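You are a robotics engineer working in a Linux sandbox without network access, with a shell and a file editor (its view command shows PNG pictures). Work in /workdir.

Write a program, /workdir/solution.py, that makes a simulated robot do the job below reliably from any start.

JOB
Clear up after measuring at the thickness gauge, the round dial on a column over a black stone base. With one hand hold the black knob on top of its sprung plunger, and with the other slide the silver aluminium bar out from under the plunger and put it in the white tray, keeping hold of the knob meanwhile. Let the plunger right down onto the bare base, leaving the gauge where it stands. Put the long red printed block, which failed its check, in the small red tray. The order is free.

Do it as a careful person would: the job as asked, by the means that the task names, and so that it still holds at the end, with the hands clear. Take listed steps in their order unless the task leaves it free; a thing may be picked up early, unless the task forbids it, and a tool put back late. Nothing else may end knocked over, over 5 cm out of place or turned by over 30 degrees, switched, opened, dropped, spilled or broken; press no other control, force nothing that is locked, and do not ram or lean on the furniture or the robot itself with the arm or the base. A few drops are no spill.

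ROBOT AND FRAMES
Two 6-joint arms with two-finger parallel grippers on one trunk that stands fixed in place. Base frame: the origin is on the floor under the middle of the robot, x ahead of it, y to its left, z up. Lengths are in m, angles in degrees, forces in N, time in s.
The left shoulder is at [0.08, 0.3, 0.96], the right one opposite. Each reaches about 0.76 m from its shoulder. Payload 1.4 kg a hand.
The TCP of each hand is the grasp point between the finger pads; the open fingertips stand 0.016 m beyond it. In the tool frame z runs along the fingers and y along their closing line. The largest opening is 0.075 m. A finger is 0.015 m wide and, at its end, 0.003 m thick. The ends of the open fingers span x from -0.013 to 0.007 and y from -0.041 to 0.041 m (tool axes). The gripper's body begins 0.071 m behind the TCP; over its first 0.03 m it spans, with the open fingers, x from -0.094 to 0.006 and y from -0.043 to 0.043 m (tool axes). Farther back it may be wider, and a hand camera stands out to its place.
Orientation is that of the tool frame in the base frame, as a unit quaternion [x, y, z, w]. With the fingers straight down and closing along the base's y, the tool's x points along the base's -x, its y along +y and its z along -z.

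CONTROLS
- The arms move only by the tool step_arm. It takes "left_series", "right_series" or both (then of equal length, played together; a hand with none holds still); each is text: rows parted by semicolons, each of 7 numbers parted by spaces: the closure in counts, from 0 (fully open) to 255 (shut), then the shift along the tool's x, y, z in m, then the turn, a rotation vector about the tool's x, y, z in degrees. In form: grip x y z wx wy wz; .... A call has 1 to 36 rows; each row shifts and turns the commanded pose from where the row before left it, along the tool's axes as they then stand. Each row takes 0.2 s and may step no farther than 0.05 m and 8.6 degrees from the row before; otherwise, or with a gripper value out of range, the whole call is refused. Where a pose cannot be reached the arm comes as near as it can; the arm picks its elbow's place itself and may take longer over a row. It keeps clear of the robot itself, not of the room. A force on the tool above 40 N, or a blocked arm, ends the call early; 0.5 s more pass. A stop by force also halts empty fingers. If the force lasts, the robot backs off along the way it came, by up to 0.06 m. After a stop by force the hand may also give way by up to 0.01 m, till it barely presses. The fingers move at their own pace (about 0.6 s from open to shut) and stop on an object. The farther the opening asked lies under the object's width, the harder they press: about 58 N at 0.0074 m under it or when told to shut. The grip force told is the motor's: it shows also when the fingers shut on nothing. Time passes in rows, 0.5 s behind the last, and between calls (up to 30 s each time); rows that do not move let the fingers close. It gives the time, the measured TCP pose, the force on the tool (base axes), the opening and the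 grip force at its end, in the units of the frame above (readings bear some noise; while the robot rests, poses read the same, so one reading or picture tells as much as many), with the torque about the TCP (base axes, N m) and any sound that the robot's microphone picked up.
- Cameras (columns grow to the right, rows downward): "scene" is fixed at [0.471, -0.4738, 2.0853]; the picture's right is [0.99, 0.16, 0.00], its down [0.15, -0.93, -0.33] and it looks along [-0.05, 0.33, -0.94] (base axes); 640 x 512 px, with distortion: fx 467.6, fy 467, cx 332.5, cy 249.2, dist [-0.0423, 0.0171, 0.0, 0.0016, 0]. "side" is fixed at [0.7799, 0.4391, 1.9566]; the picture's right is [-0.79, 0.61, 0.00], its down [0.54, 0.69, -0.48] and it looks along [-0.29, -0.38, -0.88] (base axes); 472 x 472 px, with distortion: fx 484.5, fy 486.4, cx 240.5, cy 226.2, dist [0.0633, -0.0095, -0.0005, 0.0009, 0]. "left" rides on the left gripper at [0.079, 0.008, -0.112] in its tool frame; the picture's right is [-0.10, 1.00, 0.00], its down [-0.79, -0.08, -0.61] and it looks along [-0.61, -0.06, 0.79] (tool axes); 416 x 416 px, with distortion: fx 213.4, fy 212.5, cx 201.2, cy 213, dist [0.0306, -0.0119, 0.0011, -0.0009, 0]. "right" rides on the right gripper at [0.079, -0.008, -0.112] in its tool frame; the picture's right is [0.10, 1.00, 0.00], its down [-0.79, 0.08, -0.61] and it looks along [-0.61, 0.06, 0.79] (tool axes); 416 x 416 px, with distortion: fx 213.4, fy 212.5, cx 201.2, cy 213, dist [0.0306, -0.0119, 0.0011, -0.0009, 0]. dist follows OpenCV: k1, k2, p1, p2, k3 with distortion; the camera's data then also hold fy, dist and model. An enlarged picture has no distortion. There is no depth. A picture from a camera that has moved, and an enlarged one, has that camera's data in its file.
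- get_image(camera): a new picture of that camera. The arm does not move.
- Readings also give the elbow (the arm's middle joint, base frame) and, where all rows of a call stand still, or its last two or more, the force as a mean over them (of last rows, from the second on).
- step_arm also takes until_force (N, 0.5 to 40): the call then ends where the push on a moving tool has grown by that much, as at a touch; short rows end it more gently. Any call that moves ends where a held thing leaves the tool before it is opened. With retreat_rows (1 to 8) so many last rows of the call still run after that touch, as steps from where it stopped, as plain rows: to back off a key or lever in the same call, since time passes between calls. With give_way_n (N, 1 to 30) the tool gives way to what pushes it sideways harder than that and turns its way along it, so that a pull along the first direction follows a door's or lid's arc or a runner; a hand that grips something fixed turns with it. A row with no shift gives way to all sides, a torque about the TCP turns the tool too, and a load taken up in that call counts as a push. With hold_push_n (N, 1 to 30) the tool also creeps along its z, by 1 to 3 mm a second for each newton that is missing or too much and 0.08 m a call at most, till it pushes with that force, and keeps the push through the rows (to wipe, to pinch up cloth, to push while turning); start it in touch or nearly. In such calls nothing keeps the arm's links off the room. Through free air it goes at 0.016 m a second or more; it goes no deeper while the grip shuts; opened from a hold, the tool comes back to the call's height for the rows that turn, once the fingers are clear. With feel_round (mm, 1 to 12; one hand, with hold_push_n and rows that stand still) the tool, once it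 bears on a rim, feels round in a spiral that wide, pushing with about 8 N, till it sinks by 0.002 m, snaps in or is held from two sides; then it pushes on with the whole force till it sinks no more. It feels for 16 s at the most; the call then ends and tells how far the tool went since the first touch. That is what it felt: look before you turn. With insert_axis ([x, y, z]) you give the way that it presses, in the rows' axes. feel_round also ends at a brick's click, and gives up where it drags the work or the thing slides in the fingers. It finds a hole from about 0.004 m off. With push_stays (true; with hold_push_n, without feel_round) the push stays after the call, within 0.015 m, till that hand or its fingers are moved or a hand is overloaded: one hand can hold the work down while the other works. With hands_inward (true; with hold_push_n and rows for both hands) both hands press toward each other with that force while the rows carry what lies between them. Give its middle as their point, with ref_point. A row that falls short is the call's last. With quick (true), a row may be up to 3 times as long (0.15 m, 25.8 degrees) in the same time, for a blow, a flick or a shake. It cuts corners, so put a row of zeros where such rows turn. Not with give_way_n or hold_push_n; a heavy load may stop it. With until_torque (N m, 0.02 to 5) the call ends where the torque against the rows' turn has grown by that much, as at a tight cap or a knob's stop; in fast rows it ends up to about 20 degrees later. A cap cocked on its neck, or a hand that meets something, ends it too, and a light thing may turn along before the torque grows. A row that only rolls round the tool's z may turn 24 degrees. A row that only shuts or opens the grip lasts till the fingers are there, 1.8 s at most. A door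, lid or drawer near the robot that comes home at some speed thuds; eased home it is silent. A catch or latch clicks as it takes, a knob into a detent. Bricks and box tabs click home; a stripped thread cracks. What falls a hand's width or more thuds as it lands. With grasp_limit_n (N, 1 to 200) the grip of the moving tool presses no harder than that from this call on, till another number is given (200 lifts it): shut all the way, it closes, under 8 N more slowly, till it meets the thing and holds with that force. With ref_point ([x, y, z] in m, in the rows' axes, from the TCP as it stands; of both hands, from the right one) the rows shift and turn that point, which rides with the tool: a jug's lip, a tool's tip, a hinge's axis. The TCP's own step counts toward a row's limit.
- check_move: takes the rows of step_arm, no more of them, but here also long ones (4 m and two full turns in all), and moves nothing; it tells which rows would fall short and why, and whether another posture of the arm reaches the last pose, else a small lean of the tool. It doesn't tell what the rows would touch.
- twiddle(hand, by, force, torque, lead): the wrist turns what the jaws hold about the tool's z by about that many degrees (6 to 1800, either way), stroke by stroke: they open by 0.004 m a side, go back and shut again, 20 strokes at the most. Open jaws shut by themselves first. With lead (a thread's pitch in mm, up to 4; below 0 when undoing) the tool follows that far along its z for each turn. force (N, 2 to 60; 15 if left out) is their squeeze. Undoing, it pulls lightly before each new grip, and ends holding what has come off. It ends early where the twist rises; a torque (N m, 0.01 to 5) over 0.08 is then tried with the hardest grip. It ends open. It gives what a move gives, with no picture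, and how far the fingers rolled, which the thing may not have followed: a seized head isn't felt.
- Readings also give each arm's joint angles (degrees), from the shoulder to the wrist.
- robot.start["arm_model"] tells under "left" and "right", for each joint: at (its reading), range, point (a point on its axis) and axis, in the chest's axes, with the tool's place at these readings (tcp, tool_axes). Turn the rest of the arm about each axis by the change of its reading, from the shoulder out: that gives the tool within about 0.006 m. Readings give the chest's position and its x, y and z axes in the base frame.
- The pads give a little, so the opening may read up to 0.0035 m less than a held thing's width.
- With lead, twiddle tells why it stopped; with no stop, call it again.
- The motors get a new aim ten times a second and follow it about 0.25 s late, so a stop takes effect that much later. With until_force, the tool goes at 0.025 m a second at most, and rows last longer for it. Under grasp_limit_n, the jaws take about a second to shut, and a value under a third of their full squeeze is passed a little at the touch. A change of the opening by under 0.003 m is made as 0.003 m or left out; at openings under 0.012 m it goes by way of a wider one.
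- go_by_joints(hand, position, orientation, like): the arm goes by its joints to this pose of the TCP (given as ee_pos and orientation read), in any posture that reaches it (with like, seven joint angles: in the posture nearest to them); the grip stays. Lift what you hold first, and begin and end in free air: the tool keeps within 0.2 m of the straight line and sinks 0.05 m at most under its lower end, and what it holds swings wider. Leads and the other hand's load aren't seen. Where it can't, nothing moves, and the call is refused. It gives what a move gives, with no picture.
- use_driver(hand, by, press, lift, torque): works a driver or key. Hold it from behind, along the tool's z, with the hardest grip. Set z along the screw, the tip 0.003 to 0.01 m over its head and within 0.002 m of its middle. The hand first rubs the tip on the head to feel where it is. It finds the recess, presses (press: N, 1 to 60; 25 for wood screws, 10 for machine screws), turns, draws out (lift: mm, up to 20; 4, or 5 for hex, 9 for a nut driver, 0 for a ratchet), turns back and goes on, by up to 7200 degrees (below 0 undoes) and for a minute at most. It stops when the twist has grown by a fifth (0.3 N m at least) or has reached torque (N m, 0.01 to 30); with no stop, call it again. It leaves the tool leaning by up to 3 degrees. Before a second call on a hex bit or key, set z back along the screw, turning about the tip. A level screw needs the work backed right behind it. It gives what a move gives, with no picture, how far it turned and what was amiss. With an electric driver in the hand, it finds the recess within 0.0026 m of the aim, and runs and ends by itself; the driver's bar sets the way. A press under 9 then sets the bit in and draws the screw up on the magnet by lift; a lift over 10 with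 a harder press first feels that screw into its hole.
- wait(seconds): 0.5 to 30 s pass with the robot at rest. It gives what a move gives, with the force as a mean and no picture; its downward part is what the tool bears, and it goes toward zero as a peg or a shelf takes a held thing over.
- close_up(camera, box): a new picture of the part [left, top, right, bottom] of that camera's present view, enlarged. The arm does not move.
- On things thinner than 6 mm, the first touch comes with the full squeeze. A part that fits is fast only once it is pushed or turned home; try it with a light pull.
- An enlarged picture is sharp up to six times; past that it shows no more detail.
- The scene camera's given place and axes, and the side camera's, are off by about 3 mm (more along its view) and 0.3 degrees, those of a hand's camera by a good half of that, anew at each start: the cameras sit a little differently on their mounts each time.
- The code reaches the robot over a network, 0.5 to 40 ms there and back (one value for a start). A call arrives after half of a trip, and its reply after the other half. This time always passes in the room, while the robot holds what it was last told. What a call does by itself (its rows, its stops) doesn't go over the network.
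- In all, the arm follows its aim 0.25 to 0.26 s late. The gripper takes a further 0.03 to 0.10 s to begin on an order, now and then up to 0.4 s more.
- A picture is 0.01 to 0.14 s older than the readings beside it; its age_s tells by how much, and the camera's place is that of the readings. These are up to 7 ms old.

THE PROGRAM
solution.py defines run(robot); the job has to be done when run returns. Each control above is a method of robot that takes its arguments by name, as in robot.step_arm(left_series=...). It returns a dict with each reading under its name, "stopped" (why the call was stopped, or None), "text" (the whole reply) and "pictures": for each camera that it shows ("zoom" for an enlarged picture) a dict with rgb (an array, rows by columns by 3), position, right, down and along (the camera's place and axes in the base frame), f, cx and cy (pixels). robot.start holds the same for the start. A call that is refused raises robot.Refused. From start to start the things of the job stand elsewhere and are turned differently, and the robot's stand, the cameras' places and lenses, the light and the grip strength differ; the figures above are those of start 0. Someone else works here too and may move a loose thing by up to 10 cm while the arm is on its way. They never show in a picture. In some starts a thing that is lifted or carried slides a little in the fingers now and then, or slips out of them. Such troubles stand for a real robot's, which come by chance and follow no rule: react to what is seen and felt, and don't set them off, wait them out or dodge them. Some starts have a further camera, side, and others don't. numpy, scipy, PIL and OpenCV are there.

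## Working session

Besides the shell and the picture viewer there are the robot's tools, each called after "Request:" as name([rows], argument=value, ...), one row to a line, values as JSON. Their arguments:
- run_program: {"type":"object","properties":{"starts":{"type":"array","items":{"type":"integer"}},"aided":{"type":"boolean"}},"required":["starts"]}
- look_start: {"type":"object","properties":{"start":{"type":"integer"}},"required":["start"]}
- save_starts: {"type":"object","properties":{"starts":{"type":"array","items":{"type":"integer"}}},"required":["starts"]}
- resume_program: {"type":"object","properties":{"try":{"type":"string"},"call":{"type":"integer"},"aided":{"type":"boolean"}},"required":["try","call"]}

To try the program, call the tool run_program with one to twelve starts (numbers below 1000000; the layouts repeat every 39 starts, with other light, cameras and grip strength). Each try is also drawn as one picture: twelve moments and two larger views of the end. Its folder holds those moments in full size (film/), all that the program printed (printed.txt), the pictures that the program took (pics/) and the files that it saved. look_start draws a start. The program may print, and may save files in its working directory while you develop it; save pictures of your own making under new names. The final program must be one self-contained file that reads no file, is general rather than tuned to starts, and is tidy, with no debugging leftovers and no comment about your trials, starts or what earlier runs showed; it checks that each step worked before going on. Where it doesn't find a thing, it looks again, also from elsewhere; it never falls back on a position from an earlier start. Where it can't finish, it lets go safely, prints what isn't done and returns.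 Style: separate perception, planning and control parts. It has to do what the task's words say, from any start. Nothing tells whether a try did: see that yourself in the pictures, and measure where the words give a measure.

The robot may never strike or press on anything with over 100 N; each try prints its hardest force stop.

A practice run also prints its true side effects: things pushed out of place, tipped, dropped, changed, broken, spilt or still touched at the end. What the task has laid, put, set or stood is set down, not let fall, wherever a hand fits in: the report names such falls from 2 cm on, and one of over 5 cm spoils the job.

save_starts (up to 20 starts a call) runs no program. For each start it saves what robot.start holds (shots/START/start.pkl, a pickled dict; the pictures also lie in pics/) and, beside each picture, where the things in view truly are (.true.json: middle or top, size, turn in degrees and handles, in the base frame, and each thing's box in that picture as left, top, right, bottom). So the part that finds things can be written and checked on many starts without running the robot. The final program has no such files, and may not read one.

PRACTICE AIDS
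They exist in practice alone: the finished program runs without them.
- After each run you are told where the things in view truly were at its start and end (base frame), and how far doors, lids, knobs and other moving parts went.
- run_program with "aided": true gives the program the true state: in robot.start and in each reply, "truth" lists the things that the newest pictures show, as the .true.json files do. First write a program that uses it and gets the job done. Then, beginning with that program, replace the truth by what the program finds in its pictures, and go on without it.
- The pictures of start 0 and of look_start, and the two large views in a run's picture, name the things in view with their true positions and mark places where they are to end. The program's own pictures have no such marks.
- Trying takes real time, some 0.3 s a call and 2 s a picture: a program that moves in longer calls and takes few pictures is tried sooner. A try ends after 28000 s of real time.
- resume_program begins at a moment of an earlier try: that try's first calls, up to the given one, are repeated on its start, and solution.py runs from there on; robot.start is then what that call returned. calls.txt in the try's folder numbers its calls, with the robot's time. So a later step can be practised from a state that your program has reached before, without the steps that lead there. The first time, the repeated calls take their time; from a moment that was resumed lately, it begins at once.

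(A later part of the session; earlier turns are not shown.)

Request:
run_program(starts=[155,118,149,201,204,206,209,210,211,213], aided=true)

```text
start 155: the program ran to its end; ended at 295 s after 255 calls; force stops 0; side effects: none; picture: runs/013_start155/film.png
truly, at the start (base frame, m): thickness gauge lifting knob middle [0.547, -0.02, 1.087], slid to 0.0195 (shut 0.0, open 0.04); profile offcut middle [0.552, -0.01, 0.91], turned -90.0 degrees; flake tray middle [0.665, 0.287, 0.88], turned 101.0 degrees; rough printed block middle [0.722, -0.261, 0.872], turned 140.0 degrees; red parts tray middle [0.693, -0.372, 0.873], turned -20.0 degrees; thickness gauge zero button middle [0.53, -0.02, 1.003], slid to -0.0 (shut 0.0, open 0.003); thickness gauge middle [0.58, -0.02, 0.975], turned -90.0 degrees; assembly bench prints drawer middle [0.696, -0.47, 0.745], slid to 0.0 (shut 0.0, open 0.33); thickness gauge power switch middle [0.61, -0.02, 1.037], turned to -12.0 degrees (shut -12.0, open 12.0); assembly bench fittings drawer middle [0.696, 0.08, 0.745], slid to 0.0 (shut 0.0, open 0.33); printed gear middle [0.81, 0.27, 0.869], turned -90.0 degrees; printed knob middle [0.8, -0.17, 0.871], turned -90.0 degrees; ribbon roll middle [0.83, -0.34, 0.881], turned -90.0 degrees; ribbon roll middle [0.83, -0.25, 0.881], turned -90.0 degrees; printed housing middle [0.83, 0.36, 0.869], turned -90.0 degrees; battery cell middle [0.815, -0.46, 0.869], turned -90.0 degrees
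truly, at the end (base frame, m): thickness gauge lifting knob middle [0.547, -0.02, 1.067], slid to -0.0 (shut 0.0, open 0.04); profile offcut middle [0.667, 0.286, 0.874], turned -16.0 degrees; flake tray middle [0.666, 0.29, 0.88], turned 103.0 degrees; rough printed block middle [0.697, -0.369, 0.876], turned 71.0 degrees; red parts tray middle [0.697, -0.373, 0.873], turned -18.0 degrees; thickness gauge zero button middle [0.53, -0.02, 1.003], slid to -0.0 (shut 0.0, open 0.003); thickness gauge middle [0.58, -0.02, 0.975], turned -90.0 degrees; thickness gauge power switch middle [0.61, -0.02, 1.037], turned to -12.0 degrees (shut -12.0, open 12.0)
truly, parts that move: thickness gauge lifting knob slides from 0 (shut) to 40 (open) mm: 19.5 at the start, -0 to 32.2 on the way, -0 at the end; thickness gauge zero button slides from 0 (shut) to 3 (open) mm: -0 at the start, -0 to -0 on the way, -0 at the end; assembly bench prints drawer slides from 0 (shut) to 330 (open) mm: 0 at the start, 0 to 0 on the way, 0 at the end; thickness gauge power switch turns from -12 (shut) to 12 (open) degrees: -12 at the start, -12 to -12 on the way, -12 at the end; assembly bench fittings drawer slides from 0 (shut) to 330 (open) mm: 0 at the start, 0 to 0 on the way, 0 at the end; cell tester cradle spring contact slides from 0 (shut) to 5 (open) mm: -0 at the start, -0 to -0 on the way, -0 at the end; second printed roller bearing slides from 0 (shut) to 6 (open) mm: 0 at the start, 0 to 0 on the way, 0 at the end; first printed roller bearing slides from 0 (shut) to 6 (open) mm: 0 at the start, 0 to 0 on the way, 0 at the end
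  40.8 the right arm was stopped: stopped in row 7 (right hand): the held thing left the tool; th
 163.9 the left arm does not reach that far
 187.1 the left arm does not reach that far

start 118: the program ran to its end; ended at 218 s after 189 calls; force stops 0; side effects: none; picture: runs/013_start118/film.png
truly, at the start (base frame, m): thickness gauge lifting knob middle [0.547, 0.03, 1.087], slid to 0.0195 (shut 0.0, open 0.04); profile offcut middle [0.552, 0.04, 0.91], turned -90.0 degrees; flake tray middle [0.576, 0.287, 0.88], turned 107.0 degrees; rough printed block middle [0.62, -0.092, 0.872], turned -135.0 degrees; red parts tray middle [0.727, -0.277, 0.873], turned -67.0 degrees; thickness gauge zero button middle [0.53, 0.03, 1.003], slid to -0.0 (shut 0.0, open 0.003); thickness gauge middle [0.58, 0.03, 0.975], turned -90.0 degrees; assembly bench prints drawer middle [0.696, -0.42, 0.745], slid to 0.0 (shut 0.0, open 0.33); assembly bench fittings drawer middle [0.696, 0.13, 0.745], slid to 0.0 (shut 0.0, open 0.33); thickness gauge power switch middle [0.61, 0.03, 1.037], turned to -12.0 degrees (shut -12.0, open 12.0); printed gear middle [0.81, 0.32, 0.869], turned -90.0 degrees; battery cell middle [0.815, -0.41, 0.869], turned -90.0 degrees; ribbon roll middle [0.83, -0.29, 0.881], turned -90.0 degrees; printed knob middle [0.8, -0.12, 0.871], turned -90.0 degrees; ribbon roll middle [0.83, -0.2, 0.881], turned -90.0 degrees; printed housing middle [0.83, 0.41, 0.869], turned -90.0 degrees
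truly, at the end (base frame, m): thickness gauge lifting knob middle [0.547, 0.03, 1.067], slid to -0.0 (shut 0.0, open 0.04); profile offcut middle [0.578, 0.283, 0.874], turned -19.0 degrees; flake tray middle [0.576, 0.287, 0.88], turned 107.0 degrees; rough printed block middle [0.727, -0.275, 0.876], turned -160.0 degrees; red parts tray middle [0.726, -0.276, 0.873], turned -67.0 degrees; thickness gauge zero button middle [0.53, 0.03, 1.003], slid to -0.0 (shut 0.0, open 0.003); thickness gauge middle [0.58, 0.03, 0.975], turned -90.0 degrees; thickness gauge power switch middle [0.61, 0.03, 1.037], turned to -12.0 degrees (shut -12.0, open 12.0)
truly, parts that move: thickness gauge lifting knob slides from 0 (shut) to 40 (open) mm: 19.5 at the start, 0 to 30.7 on the way, -0 at the end; thickness gauge zero button slides from 0 (shut) to 3 (open) mm: -0 at the start, -0 to -0 on the way, -0 at the end; assembly bench prints drawer slides from 0 (shut) to 330 (open) mm: 0 at the start, 0 to 0 on the way, 0 at the end; assembly bench fittings drawer slides from 0 (shut) to 330 (open) mm: 0 at the start, 0 to 0 on the way, 0 at the end; thickness gauge power switch turns from -12 (shut) to 12 (open) degrees: -12 at the start, -12 to -12 on the way, -12 at the end; tag printer power switch turns from -12 (shut) to 12 (open) degrees: -12 at the start, -12 to -12 on the way, -12 at the end; second printed roller bearing slides from 0 (shut) to 6 (open) mm: 0 at the start, 0 to 0 on the way, 0 at the end; first printed roller bearing slides from 0 (shut) to 6 (open) mm: 0 at the start, 0 to 0 on the way, 0 at the end

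start 149: the program ran to its end; ended at 188 s after 168 calls; force stops 0; side effects: none; picture: runs/013_start149/film.png
truly, at the start (base frame, m): thickness gauge lifting knob middle [0.547, -0.32, 1.087], slid to 0.0195 (shut 0.0, open 0.04); profile offcut middle [0.552, -0.31, 0.91], turned -90.0 degrees; flake tray middle [0.611, -0.04, 0.88], turned 111.0 degrees; rough printed block middle [0.554, -0.512, 0.872], turned 37.0 degrees; red parts tray middle [0.647, -0.713, 0.873], turned 24.0 degrees; thickness gauge middle [0.58, -0.32, 0.975], turned -90.0 degrees; assembly bench swatches drawer middle [0.696, 0.33, 0.745], slid to 0.0 (shut 0.0, open 0.33); thickness gauge power switch middle [0.61, -0.32, 1.037], turned to -12.0 degrees (shut -12.0, open 12.0); flexible printed bumper middle [0.8, 0.27, 0.87]; flexible printed bumper middle [0.8, 0.37, 0.87]; assembly bench fittings drawer middle [0.696, -0.22, 0.745], slid to 0.0 (shut 0.0, open 0.33)
truly, at the end (base frame, m): thickness gauge lifting knob middle [0.547, -0.32, 1.067], slid to -0.0 (shut 0.0, open 0.04); profile offcut middle [0.619, -0.045, 0.874], turned -16.0 degrees; flake tray middle [0.611, -0.04, 0.88], turned 111.0 degrees; rough printed block middle [0.554, -0.512, 0.872], turned 37.0 degrees; red parts tray middle [0.647, -0.713, 0.873], turned 24.0 degrees; thickness gauge zero button middle [0.53, -0.32, 1.003], slid to -0.0 (shut 0.0, open 0.003); thickness gauge middle [0.58, -0.32, 0.975], turned -90.0 degrees; thickness gauge power switch middle [0.61, -0.32, 1.037], turned to -12.0 degrees (shut -12.0, open 12.0); assembly bench swatches drawer middle [0.696, 0.33, 0.745], slid to 0.0 (shut 0.0, open 0.33)
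truly, parts that move: thickness gauge lifting knob slides from 0 (shut) to 40 (open) mm: 19.5 at the start, -0 to 34.2 on the way, -0 at the end; assembly bench swatches drawer slides from 0 (shut) to 330 (open) mm: 0 at the start, 0 to 0 on the way, 0 at the end; thickness gauge power switch turns from -12 (shut) to 12 (open) degrees: -12 at the start, -12 to -12 on the way, -12 at the end; assembly bench fittings drawer slides from 0 (shut) to 330 (open) mm: 0 at the start, 0 to 0 on the way, 0 at the end; second printed roller bearing slides from 0 (shut) to 6 (open) mm: 0 at the start, 0 to 0 on the way, 0 at the end; thickness gauge zero button slides from 0 (shut) to 3 (open) mm: -0 at the start, -0 to -0 on the way, -0 at the end; first printed roller bearing slides from 0 (shut) to 6 (open) mm: 0 at the start, 0 to 0 on the way, 0 at the end; third printed roller bearing slides from 0 (shut) to 6 (open) mm: 0 at the start, 0 to 0 on the way, 0 at the end
   4.3 the block or the red tray is out of reach
   4.3 the block or the red tray is out of reach
   4.3 the block or the red tray is out of reach
   4.3 the block or the red tray is out of reach
   4.3 the block or the red tray is out of reach
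   4.3 the block or the red tray is out of reach
   4.3 the block or the red tray is out of reach
NOT DONE putting the block in the red tray the block or the red tray is out of reach
 126.2 something is in the way of the left hand

start 201: the program ran to its end; ended at 182 s after 160 calls; force stops 0; side effects: none; picture: runs/013_start201/film.png
truly, at the start (base frame, m): thickness gauge lifting knob middle [0.497, 0.08, 1.087], slid to 0.0195 (shut 0.0, open 0.04); profile offcut middle [0.502, 0.09, 0.91], turned -90.0 degrees; flake tray middle [0.562, 0.278, 0.88], turned -12.0 degrees; rough printed block middle [0.509, -0.079, 0.872], turned 138.0 degrees; red parts tray middle [0.6, -0.394, 0.873], turned -129.0 degrees; thickness gauge middle [0.53, 0.08, 0.975], turned -90.0 degrees; thickness gauge zero button middle [0.48, 0.08, 1.003], slid to -0.0 (shut 0.0, open 0.003); assembly bench prints drawer middle [0.646, -0.37, 0.745], slid to 0.0 (shut 0.0, open 0.33); assembly bench fittings drawer middle [0.646, 0.18, 0.745], slid to 0.0 (shut 0.0, open 0.33); thickness gauge power switch middle [0.56, 0.08, 1.037], turned to -12.0 degrees (shut -12.0, open 12.0); printed gear middle [0.76, 0.37, 0.869], turned -90.0 degrees; battery cell middle [0.765, -0.36, 0.869], turned -90.0 degrees; ribbon roll middle [0.78, -0.24, 0.881], turned -90.0 degrees; first printed roller bearing middle [0.79, 0.28, 0.879], slid to 0.0 (shut 0.0, open 0.006); printed roller middle [0.79, 0.28, 0.868], turned -90.0 degrees; printed bracket middle [0.75, 0.12, 0.877], turned -90.0 degrees
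truly, at the end (base frame, m): thickness gauge lifting knob middle [0.497, 0.08, 1.067], slid to -0.0 (shut 0.0, open 0.04); profile offcut middle [0.567, 0.279, 0.874], turned 41.0 degrees; flake tray middle [0.562, 0.278, 0.88], turned -12.0 degrees; rough printed block middle [0.597, -0.392, 0.876], turned 139.0 degrees; red parts tray middle [0.599, -0.395, 0.873], turned -129.0 degrees; thickness gauge zero button middle [0.48, 0.08, 1.003], slid to -0.0 (shut 0.0, open 0.003); thickness gauge power switch middle [0.56, 0.08, 1.037], turned to -12.0 degrees (shut -12.0, open 12.0); thickness gauge middle [0.53, 0.08, 0.975], turned -90.0 degrees; assembly bench prints drawer middle [0.646, -0.37, 0.745], slid to 0.0 (shut 0.0, open 0.33); assembly bench fittings drawer middle [0.646, 0.18, 0.745], slid to 0.0 (shut 0.0, open 0.33)
truly, parts that move: thickness gauge lifting knob slides from 0 (shut) to 40 (open) mm: 19.5 at the start, -0 to 32.9 on the way, -0 at the end; thickness gauge zero button slides from 0 (shut) to 3 (open) mm: -0 at the start, -0 to -0 on the way, -0 at the end; assembly bench prints drawer slides from 0 (shut) to 330 (open) mm: 0 at the start, 0 to 0 on the way, 0 at the end; assembly bench fittings drawer slides from 0 (shut) to 330 (open) mm: 0 at the start, 0 to 0 on the way, 0 at the end; thickness gauge power switch turns from -12 (shut) to 12 (open) degrees: -12 at the start, -12 to -12 on the way, -12 at the end; first printed roller bearing slides from 0 (shut) to 6 (open) mm: 0 at the start, 0 to 0 on the way, 0 at the end; second printed roller bearing slides from 0 (shut) to 6 (open) mm: 0 at the start, 0 to 0 on the way, 0 at the end; third printed roller bearing slides from 0 (shut) to 6 (open) mm: 0 at the start, 0 to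 0 on the way, 0 at the end
  29.2 the block is not where it was

start 204: the program ran to its end; ended at 159 s after 133 calls; force stops 0; side effects: none; picture: runs/013_start204/film.png
truly, at the start (base frame, m): thickness gauge lifting knob middle [0.497, 0.03, 1.087], slid to 0.0195 (shut 0.0, open 0.04); profile offcut middle [0.502, 0.04, 0.91], turned -90.0 degrees; flake tray middle [0.597, 0.24, 0.88], turned -29.0 degrees; rough printed block middle [0.59, -0.21, 0.872], turned 160.0 degrees; red parts tray middle [0.544, -0.462, 0.873], turned 17.0 degrees; thickness gauge middle [0.53, 0.03, 0.975], turned -90.0 degrees; thickness gauge zero button middle [0.48, 0.03, 1.003], slid to -0.0 (shut 0.0, open 0.003); assembly bench prints drawer middle [0.646, -0.42, 0.745], slid to 0.0 (shut 0.0, open 0.33); assembly bench fittings drawer middle [0.646, 0.13, 0.745], slid to 0.0 (shut 0.0, open 0.33); thickness gauge power switch middle [0.56, 0.03, 1.037], turned to -12.0 degrees (shut -12.0, open 12.0); printed gear middle [0.76, 0.32, 0.869], turned -90.0 degrees; ribbon roll middle [0.78, -0.29, 0.881], turned -90.0 degrees; battery cell middle [0.765, -0.41, 0.869], turned -90.0 degrees; ribbon roll middle [0.78, -0.2, 0.881], turned -90.0 degrees; printed knob middle [0.75, -0.12, 0.871], turned -90.0 degrees; printed housing middle [0.78, 0.41, 0.869], turned -90.0 degrees
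truly, at the end (base frame, m): thickness gauge lifting knob middle [0.497, 0.03, 1.067], slid to -0.0 (shut 0.0, open 0.04); profile offcut middle [0.602, 0.241, 0.874], turned 25.0 degrees; flake tray middle [0.597, 0.24, 0.88], turned -29.0 degrees; rough printed block middle [0.545, -0.463, 0.876], turned 107.0 degrees; red parts tray middle [0.546, -0.462, 0.873], turned 15.0 degrees; thickness gauge zero button middle [0.48, 0.03, 1.003], slid to -0.0 (shut 0.0, open 0.003); thickness gauge power switch middle [0.56, 0.03, 1.037], turned to -12.0 degrees (shut -12.0, open 12.0); thickness gauge middle [0.53, 0.03, 0.975], turned -90.0 degrees; assembly bench prints drawer middle [0.646, -0.42, 0.745], slid to 0.0 (shut 0.0, open 0.33); assembly bench fittings drawer middle [0.646, 0.13, 0.745], slid to 0.0 (shut 0.0, open 0.33)
truly, parts that move: thickness gauge lifting knob slides from 0 (shut) to 40 (open) mm: 19.5 at the start, -0 to 31.7 on the way, -0 at the end; thickness gauge zero button slides from 0 (shut) to 3 (open) mm: -0 at the start, -0 to -0 on the way, -0 at the end; assembly bench prints drawer slides from 0 (shut) to 330 (open) mm: 0 at the start, 0 to 0 on the way, 0 at the end; assembly bench fittings drawer slides from 0 (shut) to 330 (open) mm: 0 at the start, 0 to 0 on the way, 0 at the end; thickness gauge power switch turns from -12 (shut) to 12 (open) degrees: -12 at the start, -12 to -12 on the way, -12 at the end; second printed roller bearing slides from 0 (shut) to 6 (open) mm: 0 at the start, 0 to 0 on the way, 0 at the end; first printed roller bearing slides from 0 (shut) to 6 (open) mm: 0 at the start, 0 to 0 on the way, 0 at the end; third printed roller bearing slides from 0 (shut) to 6 (open) mm: 0 at the start, 0 to 0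 on the way, 0 at the end

start 206: the program ran to its end; ended at 171 s after 149 calls; force stops 0; side effects: none; picture: runs/013_start206/film.png
truly, at the start (base frame, m): thickness gauge lifting knob middle [0.497, 0.03, 1.087], slid to 0.0195 (shut 0.0, open 0.04); profile offcut middle [0.502, 0.04, 0.91], turned -90.0 degrees; flake tray middle [0.629, 0.212, 0.88], turned -33.0 degrees; rough printed block middle [0.609, -0.094, 0.872], turned 47.0 degrees; red parts tray middle [0.568, -0.402, 0.873], turned -78.0 degrees; thickness gauge middle [0.53, 0.03, 0.975], turned -90.0 degrees; thickness gauge zero button middle [0.48, 0.03, 1.003], slid to -0.0 (shut 0.0, open 0.003); assembly bench prints drawer middle [0.646, -0.42, 0.745], slid to 0.0 (shut 0.0, open 0.33); assembly bench fittings drawer middle [0.646, 0.13, 0.745], slid to 0.0 (shut 0.0, open 0.33); thickness gauge power switch middle [0.56, 0.03, 1.037], turned to -12.0 degrees (shut -12.0, open 12.0); printed gear middle [0.76, 0.32, 0.869], turned -90.0 degrees; ribbon roll middle [0.78, -0.29, 0.881], turned -90.0 degrees; battery cell middle [0.765, -0.41, 0.869], turned -90.0 degrees; ribbon roll middle [0.78, -0.2, 0.881], turned -90.0 degrees; printed knob middle [0.75, -0.12, 0.871], turned -90.0 degrees; printed housing middle [0.78, 0.41, 0.869], turned -90.0 degrees
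truly, at the end (base frame, m): thickness gauge lifting knob middle [0.497, 0.03, 1.067], slid to -0.0 (shut 0.0, open 0.04); profile offcut middle [0.633, 0.214, 0.874], turned 27.0 degrees; flake tray middle [0.629, 0.212, 0.88], turned -33.0 degrees; rough printed block middle [0.562, -0.404, 0.876], turned 13.0 degrees; red parts tray middle [0.567, -0.402, 0.873], turned -77.0 degrees; thickness gauge zero button middle [0.48, 0.03, 1.003], slid to -0.0 (shut 0.0, open 0.003); thickness gauge middle [0.53, 0.03, 0.975], turned -90.0 degrees; thickness gauge power switch middle [0.56, 0.03, 1.037], turned to -12.0 degrees (shut -12.0, open 12.0); assembly bench prints drawer middle [0.646, -0.42, 0.745], slid to 0.0 (shut 0.0, open 0.33); assembly bench fittings drawer middle [0.646, 0.13, 0.745], slid to 0.0 (shut 0.0, open 0.33); printed gear middle [0.76, 0.32, 0.869], turned -90.0 degrees
truly, parts that move: thickness gauge lifting knob slides from 0 (shut) to 40 (open) mm: 19.5 at the start, -0 to 30.7 on the way, -0 at the end; thickness gauge zero button slides from 0 (shut) to 3 (open) mm: -0 at the start, -0 to -0 on the way, -0 at the end; assembly bench prints drawer slides from 0 (shut) to 330 (open) mm: 0 at the start, 0 to 0 on the way, 0 at the end; assembly bench fittings drawer slides from 0 (shut) to 330 (open) mm: 0 at the start, 0 to 0 on the way, 0 at the end; thickness gauge power switch turns from -12 (shut) to 12 (open) degrees: -12 at the start, -12 to -12 on the way, -12 at the end; second printed roller bearing slides from 0 (shut) to 6 (open) mm: 0 at the start, 0 to 0 on the way, 0 at the end; first printed roller bearing slides from 0 (shut) to 6 (open) mm: 0 at the start, 0 to 0 on the way, 0 at the end; third printed roller bearing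 slides from 0 (shut) to 6 (open) mm: 0 at the start, 0 to 0 on the way, 0 at the end
  22.8 the block is not where it was

start 209: the program ran to its end; ended at 157 s after 139 calls; force stops 0; side effects: none; picture: runs/013_start209/film.png
truly, at the start (base frame, m): thickness gauge lifting knob middle [0.497, -0.02, 1.087], slid to 0.0195 (shut 0.0, open 0.04); profile offcut middle [0.502, -0.01, 0.91], turned -90.0 degrees; flake tray middle [0.525, 0.32, 0.88], turned 105.0 degrees; rough printed block middle [0.578, -0.208, 0.872], turned -82.0 degrees; red parts tray middle [0.56, -0.471, 0.873], turned 167.0 degrees; thickness gauge middle [0.53, -0.02, 0.975], turned -90.0 degrees; thickness gauge zero button middle [0.48, -0.02, 1.003], slid to -0.0 (shut 0.0, open 0.003); assembly bench prints drawer middle [0.646, -0.47, 0.745], slid to 0.0 (shut 0.0, open 0.33); thickness gauge power switch middle [0.56, -0.02, 1.037], turned to -12.0 degrees (shut -12.0, open 12.0); assembly bench fittings drawer middle [0.646, 0.08, 0.745], slid to 0.0 (shut 0.0, open 0.33); printed gear middle [0.76, 0.27, 0.869], turned -90.0 degrees; printed knob middle [0.75, -0.17, 0.871], turned -90.0 degrees; ribbon roll middle [0.78, -0.34, 0.881], turned -90.0 degrees; ribbon roll middle [0.78, -0.25, 0.881], turned -90.0 degrees; printed housing middle [0.78, 0.36, 0.869], turned -90.0 degrees; battery cell middle [0.765, -0.46, 0.869], turned -90.0 degrees
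truly, at the end (base frame, m): thickness gauge lifting knob middle [0.497, -0.02, 1.067], slid to -0.0 (shut 0.0, open 0.04); profile offcut middle [0.527, 0.321, 0.874], turned -21.0 degrees; flake tray middle [0.525, 0.32, 0.88], turned 105.0 degrees; rough printed block middle [0.563, -0.475, 0.876], turned -104.0 degrees; red parts tray middle [0.565, -0.472, 0.873], turned 166.0 degrees; thickness gauge zero button middle [0.48, -0.02, 1.003], slid to -0.0 (shut 0.0, open 0.003); thickness gauge middle [0.53, -0.02, 0.975], turned -90.0 degrees; thickness gauge power switch middle [0.56, -0.02, 1.037], turned to -12.0 degrees (shut -12.0, open 12.0); assembly bench prints drawer middle [0.646, -0.47, 0.745], slid to 0.0 (shut 0.0, open 0.33); printed gear middle [0.76, 0.27, 0.869], turned -90.0 degrees
truly, parts that move: thickness gauge lifting knob slides from 0 (shut) to 40 (open) mm: 19.5 at the start, -0 to 29.9 on the way, -0 at the end; thickness gauge zero button slides from 0 (shut) to 3 (open) mm: -0 at the start, -0 to -0 on the way, -0 at the end; assembly bench prints drawer slides from 0 (shut) to 330 (open) mm: 0 at the start, 0 to 0 on the way, 0 at the end; thickness gauge power switch turns from -12 (shut) to 12 (open) degrees: -12 at the start, -12 to -12 on the way, -12 at the end; assembly bench fittings drawer slides from 0 (shut) to 330 (open) mm: 0 at the start, 0 to 0 on the way, 0 at the end; second printed roller bearing slides from 0 (shut) to 6 (open) mm: 0 at the start, 0 to 0 on the way, 0 at the end; first printed roller bearing slides from 0 (shut) to 6 (open) mm: 0 at the start, 0 to 0 on the way, 0 at the end; third printed roller bearing slides from 0 (shut) to 6 (open) mm: 0 at the start, 0 to 0 on the way, 0 at the end

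start 210: the program ran to its end; ended at 257 s after 204 calls; force stops 0; side effects: none; picture: runs/013_start210/film.png
truly, at the start (base frame, m): thickness gauge lifting knob middle [0.497, 0.08, 1.087], slid to 0.0195 (shut 0.0, open 0.04); profile offcut middle [0.502, 0.09, 0.91], turned -90.0 degrees; flake tray middle [0.526, 0.38, 0.88], turned 68.0 degrees; rough printed block middle [0.641, -0.085, 0.872], turned 30.0 degrees; red parts tray middle [0.546, -0.327, 0.873], turned -75.0 degrees; thickness gauge middle [0.53, 0.08, 0.975], turned -90.0 degrees; thickness gauge zero button middle [0.48, 0.08, 1.003], slid to -0.0 (shut 0.0, open 0.003); assembly bench prints drawer middle [0.646, -0.37, 0.745], slid to 0.0 (shut 0.0, open 0.33); assembly bench fittings drawer middle [0.646, 0.18, 0.745], slid to 0.0 (shut 0.0, open 0.33); thickness gauge power switch middle [0.56, 0.08, 1.037], turned to -12.0 degrees (shut -12.0, open 12.0); printed gear middle [0.76, 0.37, 0.869], turned -90.0 degrees; battery cell middle [0.765, -0.36, 0.869], turned -90.0 degrees; ribbon roll middle [0.78, -0.24, 0.881], turned -90.0 degrees; first printed roller bearing middle [0.79, 0.28, 0.879], slid to 0.0 (shut 0.0, open 0.006); printed roller middle [0.79, 0.28, 0.868], turned -90.0 degrees; printed bracket middle [0.75, 0.12, 0.877], turned -90.0 degrees
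truly, at the end (base frame, m): thickness gauge lifting knob middle [0.497, 0.08, 1.067], slid to -0.0 (shut 0.0, open 0.04); profile offcut middle [0.53, 0.38, 0.874], turned 13.0 degrees; flake tray middle [0.526, 0.38, 0.88], turned 68.0 degrees; rough printed block middle [0.544, -0.326, 0.876], turned 17.0 degrees; red parts tray middle [0.546, -0.326, 0.873], turned -75.0 degrees; thickness gauge zero button middle [0.48, 0.08, 1.003], slid to -0.0 (shut 0.0, open 0.003); thickness gauge middle [0.53, 0.08, 0.975], turned -90.0 degrees; thickness gauge power switch middle [0.56, 0.08, 1.037], turned to -12.0 degrees (shut -12.0, open 12.0); assembly bench prints drawer middle [0.646, -0.37, 0.745], slid to 0.0 (shut 0.0, open 0.33); assembly bench fittings drawer middle [0.646, 0.18, 0.745], slid to 0.0 (shut 0.0, open 0.33)
truly, parts that move: thickness gauge lifting knob slides from 0 (shut) to 40 (open) mm: 19.5 at the start, -0 to 33.3 on the way, -0 at the end; thickness gauge zero button slides from 0 (shut) to 3 (open) mm: -0 at the start, -0 to -0 on the way, -0 at the end; assembly bench prints drawer slides from 0 (shut) to 330 (open) mm: 0 at the start, 0 to 0 on the way, 0 at the end; assembly bench fittings drawer slides from 0 (shut) to 330 (open) mm: 0 at the start, 0 to 0 on the way, 0 at the end; thickness gauge power switch turns from -12 (shut) to 12 (open) degrees: -12 at the start, -12 to -12 on the way, -12 at the end; first printed roller bearing slides from 0 (shut) to 6 (open) mm: 0 at the start, 0 to 0 on the way, 0 at the end; second printed roller bearing slides from 0 (shut) to 6 (open) mm: 0 at the start, 0 to 0 on the way, 0 at the end; third printed roller bearing slides from 0 (shut) to 6 (open) mm: 0 at the start, 0 to 0 on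 the way, 0 at the end

start 211: the program ran to its end; ended at 164 s after 143 calls; force stops 0; side effects: none; picture: runs/013_start211/film.png
truly, at the start (base frame, m): thickness gauge lifting knob middle [0.547, 0.08, 1.087], slid to 0.0195 (shut 0.0, open 0.04); profile offcut middle [0.552, 0.09, 0.91], turned -90.0 degrees; flake tray middle [0.555, 0.403, 0.88], turned 107.0 degrees; rough printed block middle [0.576, -0.189, 0.872], turned 139.0 degrees; red parts tray middle [0.697, -0.198, 0.873], turned 77.0 degrees; thickness gauge zero button middle [0.53, 0.08, 1.003], slid to -0.0 (shut 0.0, open 0.003); thickness gauge middle [0.58, 0.08, 0.975], turned -90.0 degrees; assembly bench prints drawer middle [0.696, -0.37, 0.745], slid to 0.0 (shut 0.0, open 0.33); thickness gauge power switch middle [0.61, 0.08, 1.037], turned to -12.0 degrees (shut -12.0, open 12.0); assembly bench fittings drawer middle [0.696, 0.18, 0.745], slid to 0.0 (shut 0.0, open 0.33); printed gear middle [0.81, 0.37, 0.869], turned -90.0 degrees; battery cell middle [0.815, -0.36, 0.869], turned -90.0 degrees; printed bracket middle [0.8, 0.12, 0.877], turned -90.0 degrees; ribbon roll middle [0.83, -0.24, 0.881], turned -90.0 degrees; first printed roller bearing middle [0.84, 0.28, 0.879], slid to 0.0 (shut 0.0, open 0.006); printed roller middle [0.84, 0.28, 0.868], turned -90.0 degrees
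truly, at the end (base frame, m): thickness gauge lifting knob middle [0.547, 0.08, 1.067], slid to -0.0 (shut 0.0, open 0.04); profile offcut middle [0.559, 0.404, 0.874], turned -18.0 degrees; flake tray middle [0.555, 0.403, 0.88], turned 107.0 degrees; rough printed block middle [0.702, -0.201, 0.876], turned 167.0 degrees; red parts tray middle [0.697, -0.198, 0.873], turned 77.0 degrees; thickness gauge zero button middle [0.53, 0.08, 1.003], slid to -0.0 (shut 0.0, open 0.003); thickness gauge middle [0.58, 0.08, 0.975], turned -90.0 degrees; thickness gauge power switch middle [0.61, 0.08, 1.037], turned to -12.0 degrees (shut -12.0, open 12.0)
truly, parts that move: thickness gauge lifting knob slides from 0 (shut) to 40 (open) mm: 19.5 at the start, 0 to 33.9 on the way, -0 at the end; thickness gauge zero button slides from 0 (shut) to 3 (open) mm: -0 at the start, -0 to -0 on the way, -0 at the end; assembly bench prints drawer slides from 0 (shut) to 330 (open) mm: 0 at the start, 0 to 0 on the way, 0 at the end; thickness gauge power switch turns from -12 (shut) to 12 (open) degrees: -12 at the start, -12 to -12 on the way, -12 at the end; assembly bench fittings drawer slides from 0 (shut) to 330 (open) mm: 0 at the start, 0 to 0 on the way, 0 at the end; first printed roller bearing slides from 0 (shut) to 6 (open) mm: 0 at the start, 0 to 0 on the way, 0 at the end; second printed roller bearing slides from 0 (shut) to 6 (open) mm: 0 at the start, 0 to 0 on the way, 0 at the end; third printed roller bearing slides from 0 (shut) to 6 (open) mm: 0 at the start, 0 to 0 on the way, 0 at the end
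 116.3 the left arm has no free way

start 213: the program ran to its end; ended at 170 s after 148 calls; force stops 0; side effects: none; picture: runs/013_start213/film.png
truly, at the start (base frame, m): thickness gauge lifting knob middle [0.497, 0.03, 1.087], slid to 0.0195 (shut 0.0, open 0.04); profile offcut middle [0.502, 0.04, 0.91], turned -90.0 degrees; flake tray middle [0.682, 0.194, 0.88], turned 178.0 degrees; rough printed block middle [0.561, -0.161, 0.872], turned 48.0 degrees; red parts tray middle [0.61, -0.265, 0.873], turned -57.0 degrees; thickness gauge middle [0.53, 0.03, 0.975], turned -90.0 degrees; assembly bench prints drawer middle [0.646, -0.42, 0.745], slid to 0.0 (shut 0.0, open 0.33); thickness gauge zero button middle [0.48, 0.03, 1.003], slid to -0.0 (shut 0.0, open 0.003); assembly bench fittings drawer middle [0.646, 0.13, 0.745], slid to 0.0 (shut 0.0, open 0.33); thickness gauge power switch middle [0.56, 0.03, 1.037], turned to -12.0 degrees (shut -12.0, open 12.0); printed gear middle [0.76, 0.32, 0.869], turned -90.0 degrees; ribbon roll middle [0.78, -0.29, 0.881], turned -90.0 degrees; battery cell middle [0.765, -0.41, 0.869], turned -90.0 degrees; ribbon roll middle [0.78, -0.2, 0.881], turned -90.0 degrees; printed knob middle [0.75, -0.12, 0.871], turned -90.0 degrees; second printed housing brass insert middle [0.78, 0.41, 0.881], slid to 0.0 (shut 0.0, open 0.006)
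truly, at the end (base frame, m): thickness gauge lifting knob middle [0.497, 0.03, 1.067], slid to -0.0 (shut 0.0, open 0.04); profile offcut middle [0.682, 0.191, 0.874], turned -57.0 degrees; flake tray middle [0.682, 0.194, 0.88], turned 178.0 degrees; rough printed block middle [0.608, -0.267, 0.876], turned 32.0 degrees; red parts tray middle [0.61, -0.265, 0.873], turned -58.0 degrees; thickness gauge zero button middle [0.48, 0.03, 1.003], slid to -0.0 (shut 0.0, open 0.003); thickness gauge middle [0.53, 0.03, 0.975], turned -90.0 degrees; thickness gauge power switch middle [0.56, 0.03, 1.037], turned to -12.0 degrees (shut -12.0, open 12.0); assembly bench prints drawer middle [0.646, -0.42, 0.745], slid to 0.0 (shut 0.0, open 0.33); assembly bench fittings drawer middle [0.646, 0.13, 0.745], slid to 0.0 (shut 0.0, open 0.33); printed gear middle [0.76, 0.32, 0.869], turned -90.0 degrees
truly, parts that move: thickness gauge lifting knob slides from 0 (shut) to 40 (open) mm: 19.5 at the start, -0 to 33.1 on the way, -0 at the end; assembly bench prints drawer slides from 0 (shut) to 330 (open) mm: 0 at the start, 0 to 0 on the way, 0 at the end; thickness gauge zero button slides from 0 (shut) to 3 (open) mm: -0 at the start, -0 to -0 on the way, -0 at the end; assembly bench fittings drawer slides from 0 (shut) to 330 (open) mm: 0 at the start, 0 to 0 on the way, 0 at the end; thickness gauge power switch turns from -12 (shut) to 12 (open) degrees: -12 at the start, -12 to -12 on the way, -12 at the end; second printed housing brass insert slides from 0 (shut) to 6 (open) mm: 0 at the start, 0 to 0 on the way, 0 at the end; second printed roller bearing slides from 0 (shut) to 6 (open) mm: 0 at the start, 0 to 0 on the way, 0 at the end; first printed roller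 bearing slides from 0 (shut) to 6 (open) mm: 0 at the start, 0 to 0 on the way, 0 at the end
```

```bash
cd /workdir/runs; f(){ awk -v a=$2 -v b=$3 '$1+0>=a && $1+0<=b' 013_start$1/log.txt | grep -vE "settle|creep" | cut -c1-150; echo; }; f 155 140 215; f 211 108 128; f 149 112 140
```

```text
 141.5   look#36 l gauge,bar,plunger 3 [0.57 0.65 0.76] [344  33  32] corr [-1.4 -0.  -4.6] [0.2 0.7 0.1] own [-0.  -0.   0.  -0.  -0.   0.2 -0. ]
 147.6   look#37 l gauge,bar,plunger 3 [0.56 0.68 0.84] [369  36  36] corr [ 0.8 -0.3  3.9] [-0.2 -0.7 -0.1] own [ 0.  -0.  -0.2  0.   0.2 -0.2  0. ]
 155.4   look#38 l gauge,bar,plunger 3 [0.61 0.64 0.85] [328  32  32] corr [-0.2  0.5 -0.1] [-0.1 -0.1 -0. ] own [-0.   0.   0.   0.   0.2 -0.3  0. ]
 163.9   look#39 l gauge,bar,plunger 3 [0.6  0.57 0.81] [382  38  42] corr [-3.3  0.5 -2.6] [ 0.1  0.2 -0.2] own [-0.1 -0.  -0.1 -0.   1.8 -0.5  0. ]
 163.9 SETBACK the left arm does not reach that far
 163.9 recover l 
 166.3 recover r 
 166.3 reach_for_bar l 
 166.3    plan end_grasp w20 o40 hp[180.  24.] x12 c3.5
 168.0 view l gauge,bar,plunger
 173.0   look#40 l gauge,bar,plunger 3 [0.69 0.63 0.64] [395 137  66] corr [ 8.1 -4.4  7.7] [-0.3 -0.6  0.5] own [-0.1  0.1  0.2 -0.1 -2.   1.4 -0. ]
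 173.0    plan end_grasp w20 o40 hp[180.  32.] x40 c2.5
 179.4 close_in l 
 179.4   look#41 l gauge,bar,plunger 3 [0.61 0.52 0.62] [306  37  55] corr [-3.6  2.2 -2. ] [ 0.6  0.3 -0.1] own [ 0.1  0.   0.   0.1  0.5 -0.2 -0. ]
 179.4 align l gauge,bar,plunger
 187.1   look#42 l gauge,bar,plunger 3 [0.61 0.73 0.84] [301  31  32] corr [-5.5  4.3 -2.8] [-0.1  0.2 -0. ] own [ 0.1 -0.  -0.  -0.   0.9 -0.7 -0. ]
 187.1 SETBACK the left arm does not reach that far
 187.1 recover l 
 189.8 recover r 
 189.8 reach_for_bar l 
 189.8    plan end_grasp w20 o40 hp[180.  26.] x24 c3.1
 191.4 view l gauge,bar,plunger
 197.6   look#43 l gauge,bar,plunger 3 [0.69 0.68 0.67] [428 144  66] corr [ 5.8 -3.9  5. ] [-0.6 -0.5  0.1] own [-0.   0.1 -0.1  0.  -1.4  0.9  0.2]
 197.6    plan end_grasp w20 o40 hp[180.  28.] x28 c2.6
 203.3 close_in l 
 203.3   look#44 l gauge,bar,plunger 3 [0.61 0.56 0.65] [374  33  45] corr [ 0.5  3.4 -0.6] [0.2 0.2 0.2] own [ 0.2 -0.  -0.1 -0.  -0.  -0.4  0.1]
 203.3 align l gauge,bar,plunger
 211.2   look#45 l gauge,bar,plunger 3 [0.54 0.62 0.72] [407  49  30] corr [ 0.2 -0.4 -0.1] [-0.4 -0.1 -0.1] own [-0.2 -0.   0.   0.  -0.  -0.  -0. ]
 211.2 move_plunger r 
 214.3 slide_bar_out l 
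 214.3 take l bar

 108.2   look#27 l gauge,bar,plunger 3 [0.67 0.68 0.69] [287  55  46] corr [ 0.6  1.8 -0.7] [0.1 0.2 0.2] own [ 0.1 -0.  -0.   0.2 -0.2 -0.2 -0.1]
 108.2 take l bar
 110.5    grip l (40,) 19.4 36.0
 116.3 SETBACK the left arm has no free way
 116.3 recover l 
 118.4 recover r 
 118.4 put l bar,white tray
 118.4 locate l white tray
 118.4   examine#28 side white tray 0.83 [0.554 0.4   0.88 ] 17 [0.83]
 118.4 lay l white tray
 123.8    load 0.77/45 0.79/46 [-0.1 -0.2  0.3] 0.4
 123.8   look#29 l white tray 1 [0.61] [418] corr [ 0.1 -4.3  1.8] [-0.7 -0.6 -0.4] own [ 0.1  0.4 -0.1]
 123.8 align l white tray
 126.9    load 0.82/53 [-0.  -0.   0.1] 0.3
 126.9   look#30 l white tray 1 [0.6] [466] corr [ 0.1 -0.1  0.9] [-0.  -0.1 -0.1] own [0. 0. 0.]

 112.0    load 0.62/56 0.68/54 [-0.   0.1  1.3] 1.4
 112.0   look#41 l white tray 1 [0.61] [439] corr [-0.3 -0.6  0.2] [ 0. -0.  0.] own [ 0.   0.1 -0.1]
 115.7    load 0.54/53 0.53/57 [-0.3 -0.   0.4] 0.2
 115.7   look#42 l white tray 1 [0.63] [442] corr [-0.1  0.1  0.1] [ 0.1 -0.1  0.1] own [ 0.1  0.  -0.2]
 115.7 descend l 
 126.2 SETBACK something is in the way of the left hand
 126.2 recover l 
 126.2 recover r 
 126.2 put l bar,white tray
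 126.2 locate l white tray
 126.2   examine#43 side white tray 0.79 [ 0.611 -0.043  0.88 ] 21 [0.79]
 126.2 lay l white tray
 128.1    load 0.69/56 0.73/56 [-0.4 -0.1  0.2] 0.5
 128.1   look#44 l white tray 1 [0.59] [484] corr [0.7 0.5 0.3] [-0.  -0.2  0.1] own [-0.1 -0.4 -0.1]
 128.1 align l white tray
 133.1    load 0.74/51 0.72/53 [-0.4  0.  -1.5] 1.7
 133.1   look#45 l white tray 1 [0.61] [480] corr [ 0.1  0.8 -0.9] [ 0.1 -0.   0.1] own [ 0.  -0.2 -0.1]
```

```bash
cd /workdir/runs; grep -vE "settle|creep|look#|load|examine" 013_start210/log.txt | cut -c1-110 | head -50
```

```text
   4.3 locate r gauge
   4.3 put r block,red tray
   4.3 locate r red tray
   4.3 locate r block
   4.3 pick r block,red tray
   4.3    plan choose_grasp w70 o75 hp[90. 49.] x0
  15.8 view r block
  18.8   mount right 0.80 [0.2 1.6 0.8]
  18.8    plan choose_grasp w70 o75 hp[90. 49.] x0
  22.2 align r block
  33.4 descend r 
  37.5 take r block
  38.8    grip r (40,) 69.2 34.8
  40.7 lay r red tray
  44.5 stop_over r red tray
  71.7 let_go r 
  75.6 locate r red tray
  75.6 locate r block
  75.6 pick r block,red tray
  75.6    plan choose_grasp w40 o66 hp[ 0. 64.] x0
  79.1 view r block
  83.3    plan choose_grasp w40 o66 hp[ 0. 64.] x0
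  87.2 align r block
  89.3 descend r 
  93.3 take r block
  95.4    grip r (40,) 39.2 35.9
  97.3 lay r red tray
 100.6 align r red tray
 103.5 descend r 
 108.4 let_go r 
 112.9 sees_inside r block,red tray
 112.9   inside#24 True 0.93/170 [ 0.54  -0.324  0.877]
 112.9 stand_down l 
 112.9 stand_down r 
 112.9    plan end_grasp w20 o40 hp[ 0. 30.] x-48 c2.7
 112.9    plan end_grasp w20 o40 hp[180.  40.] x48 c1.7
 112.9 locate r gauge
 112.9 locate l white tray
 112.9 hold_knob r 
 121.9 view r gauge,plunger,bar
 132.4 align r gauge,plunger
 140.7    grip r (20,) 21.4 15.9
 140.7 reach_for_bar l 
 140.7    plan end_grasp w20 o40 hp[180.  40.] x48 c1.6
 142.5 view l gauge,bar,plunger
 146.1   mount left 0.84 [-0.1  0.3  0.2]
 146.1    plan end_grasp w20 o40 hp[180.  40.] x48 c1.6
 150.4 close_in l 
 150.4 align l gauge,bar,plunger
 157.8 move_plunger r 
```

```bash
cd /workdir/runs; awk '$1+0>=105 && $1+0<=165' 013_start155/log.txt | cut -c1-140 | grep -v "^.*load"; echo; awk '$1+0>=115 && $1+0<=127' 013_start149/log.txt | cut -c1-140; awk '$1+0>=40 && $1+0<=73' 013_start210/log.txt | cut -c1-140
```

```text
 105.7   look#28 r gauge,plunger,bar 3 [0.65 0.64 0.69] [346  94 210] corr [ 1.6 -2.1  0.3] [ 0.2 -1.9 -0.2] own [ 0.1 -0.   0.  -0.1  0.2  
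 108.2   look#29 r gauge,plunger 2 [0.71 0.63] [230  90] corr [ 0.4  1.  -0.2] [-0.1  0.   0.1] own [ 0.1 -0.1 -0.1  0. ]
 110.6   look#30 r gauge,plunger 2 [0.66 0.78] [265 123] corr [ 0.   0.1 -0.3] [ 0.1 -0.1 -0.1] own [-0.2  0.  -0.   0.1]
 110.6 align r gauge,plunger
 111.9    settle r 1 [ 0.2 -0.1  2.4] -> [-0.8 -0.7  0.1] 0.5
 111.9   look#31 r gauge,plunger 2 [0.66 0.75] [264 131] corr [-0.   0.   0.5] [ 0.  -0.1 -0. ] own [-0.  0.  0.  0.]
 117.0    grip r (20,) 21.4 17.2
 117.0 reach_for_bar l 
 117.0    plan end_grasp w20 o40 hp[180.  38.] x48 c1.5
 118.6 view l gauge,bar,plunger
 122.2   mount left 0.83 [-0.5 -0.3 -0.6]
 122.2   look#33 l gauge,bar,plunger 3 [0.62 0.66 0.5 ] [363 182  72] corr [-6.8 -2.5  6.9] [ 0.6 -5.5 -0.5] own [ 0.1  0.1  0.  -0.3  0.5 -
 122.2    plan end_grasp w20 o40 hp[180.  32.] x36 c2.3
 128.2 close_in l 
 128.2   look#34 l gauge,bar,plunger 3 [0.61 0.69 0.74] [328  47  51] corr [-5.8 -1.1 -3.2] [ 0.6  0.1 -0.1] own [ 0.1  0.1  0.2 -0.2  0.6  
 128.2 align l gauge,bar,plunger
 133.2    creep l 5 len 32 off [1.6 1.4 0.5 0.7 1.4] F [2.7, -0.7, 1.7]
 133.2   look#35 l gauge,bar,plunger 3 [0.67 0.62 0.87] [318  32  32] corr [-3.2  3.8 -1.8] [ 0.   0.2 -0.2] own [ 0.1 -0.  -0.1 -0.   0.6 -
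 141.5    settle l 8 [ 3.8 -2.7  0.6] -> [-1.1  0.2 -0.5] 1.0
 141.5   look#36 l gauge,bar,plunger 3 [0.57 0.65 0.76] [344  33  32] corr [-1.4 -0.  -4.6] [0.2 0.7 0.1] own [-0.  -0.   0.  -0.  -0.   0.2
 147.6    settle l 6 [0.2 0.4 4. ] -> [-1.   0.8 -0.7] 0.9
 147.6   look#37 l gauge,bar,plunger 3 [0.56 0.68 0.84] [369  36  36] corr [ 0.8 -0.3  3.9] [-0.2 -0.7 -0.1] own [ 0.  -0.  -0.2  0.   0.2 -
 155.4    settle l 8 [-1.4  1.1 -4.5] -> [1.2 0.2 4.3] 2.8
 155.4   look#38 l gauge,bar,plunger 3 [0.61 0.64 0.85] [328  32  32] corr [-0.2  0.5 -0.1] [-0.1 -0.1 -0. ] own [-0.   0.   0.   0.   0.2 -
 163.9    settle l 8 [ 1.5 -0.6  4.3] -> [ -3.9   1.1 -10.9] 7.1
 163.9   look#39 l gauge,bar,plunger 3 [0.6  0.57 0.81] [382  38  42] corr [-3.3  0.5 -2.6] [ 0.1  0.2 -0.2] own [-0.1 -0.  -0.1 -0.   1.8 -
 163.9 SETBACK the left arm does not reach that far
 163.9 recover l 

 115.7    settle l 3 [ 1.7  0.8 -1.7] -> [ 1.2 -1.2  1.5] 1.0
 115.7    load 0.54/53 0.53/57 [-0.3 -0.   0.4] 0.2
 115.7   look#42 l white tray 1 [0.63] [442] corr [-0.1  0.1  0.1] [ 0.1 -0.1  0.1] own [ 0.1  0.  -0.2]
 115.7 descend l 
 117.8    creep l 1 len 8 off [1.3] F [-1.1, 0.3, -0.9]
 118.7    creep l 1 len 6 off [0.3] F [4.3, -4.4, 0.8]
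 119.7    creep l 1 len 4 off [1.] F [5.9, -4.0, 0.3]
 120.6    creep l 1 len 4 off [1.3] F [9.9, -6.8, 0.6]
 121.5    creep l 1 len 7 off [0.4] F [4.9, -4.4, 0.5]
 123.4    settle l 1 [-1.1  0.  -5.6] -> [-2.3  0.3 -5. ] 1.7
 123.4    creep l 2 len 7 off [1.  2.3] F [-1.8, 0.3, 0.6]
 126.2 SETBACK something is in the way of the left hand
 126.2 recover l 
 126.2 recover r 
 126.2 put l bar,white tray
 126.2 locate l white tray
 126.2   examine#43 side white tray 0.79 [ 0.611 -0.043  0.88 ] 21 [0.79]
 126.2 lay l white tray
  40.7 lay r red tray
  44.5    load 0.86/169 [0.3 0.1 1.2] 0.5
  44.5   look#15 r red tray 1 [0.64] [364] corr [-0.6 -0.3  0.3] [ 0.7 -0.1 -0.3] own [0.2 0.2 0.4]
  44.5 stop_over r red tray
  71.7    settle r 1 [-1.2 -0.4 -3.6] -> [-1.1 -0.6 -3.5] 1.2
  71.7    creep r 6 len 30 off [0.1 0.6 0.7 0.6 1.2 1.3] F [-3.7, 0.0, 2.5]
  71.7 let_go r 
```

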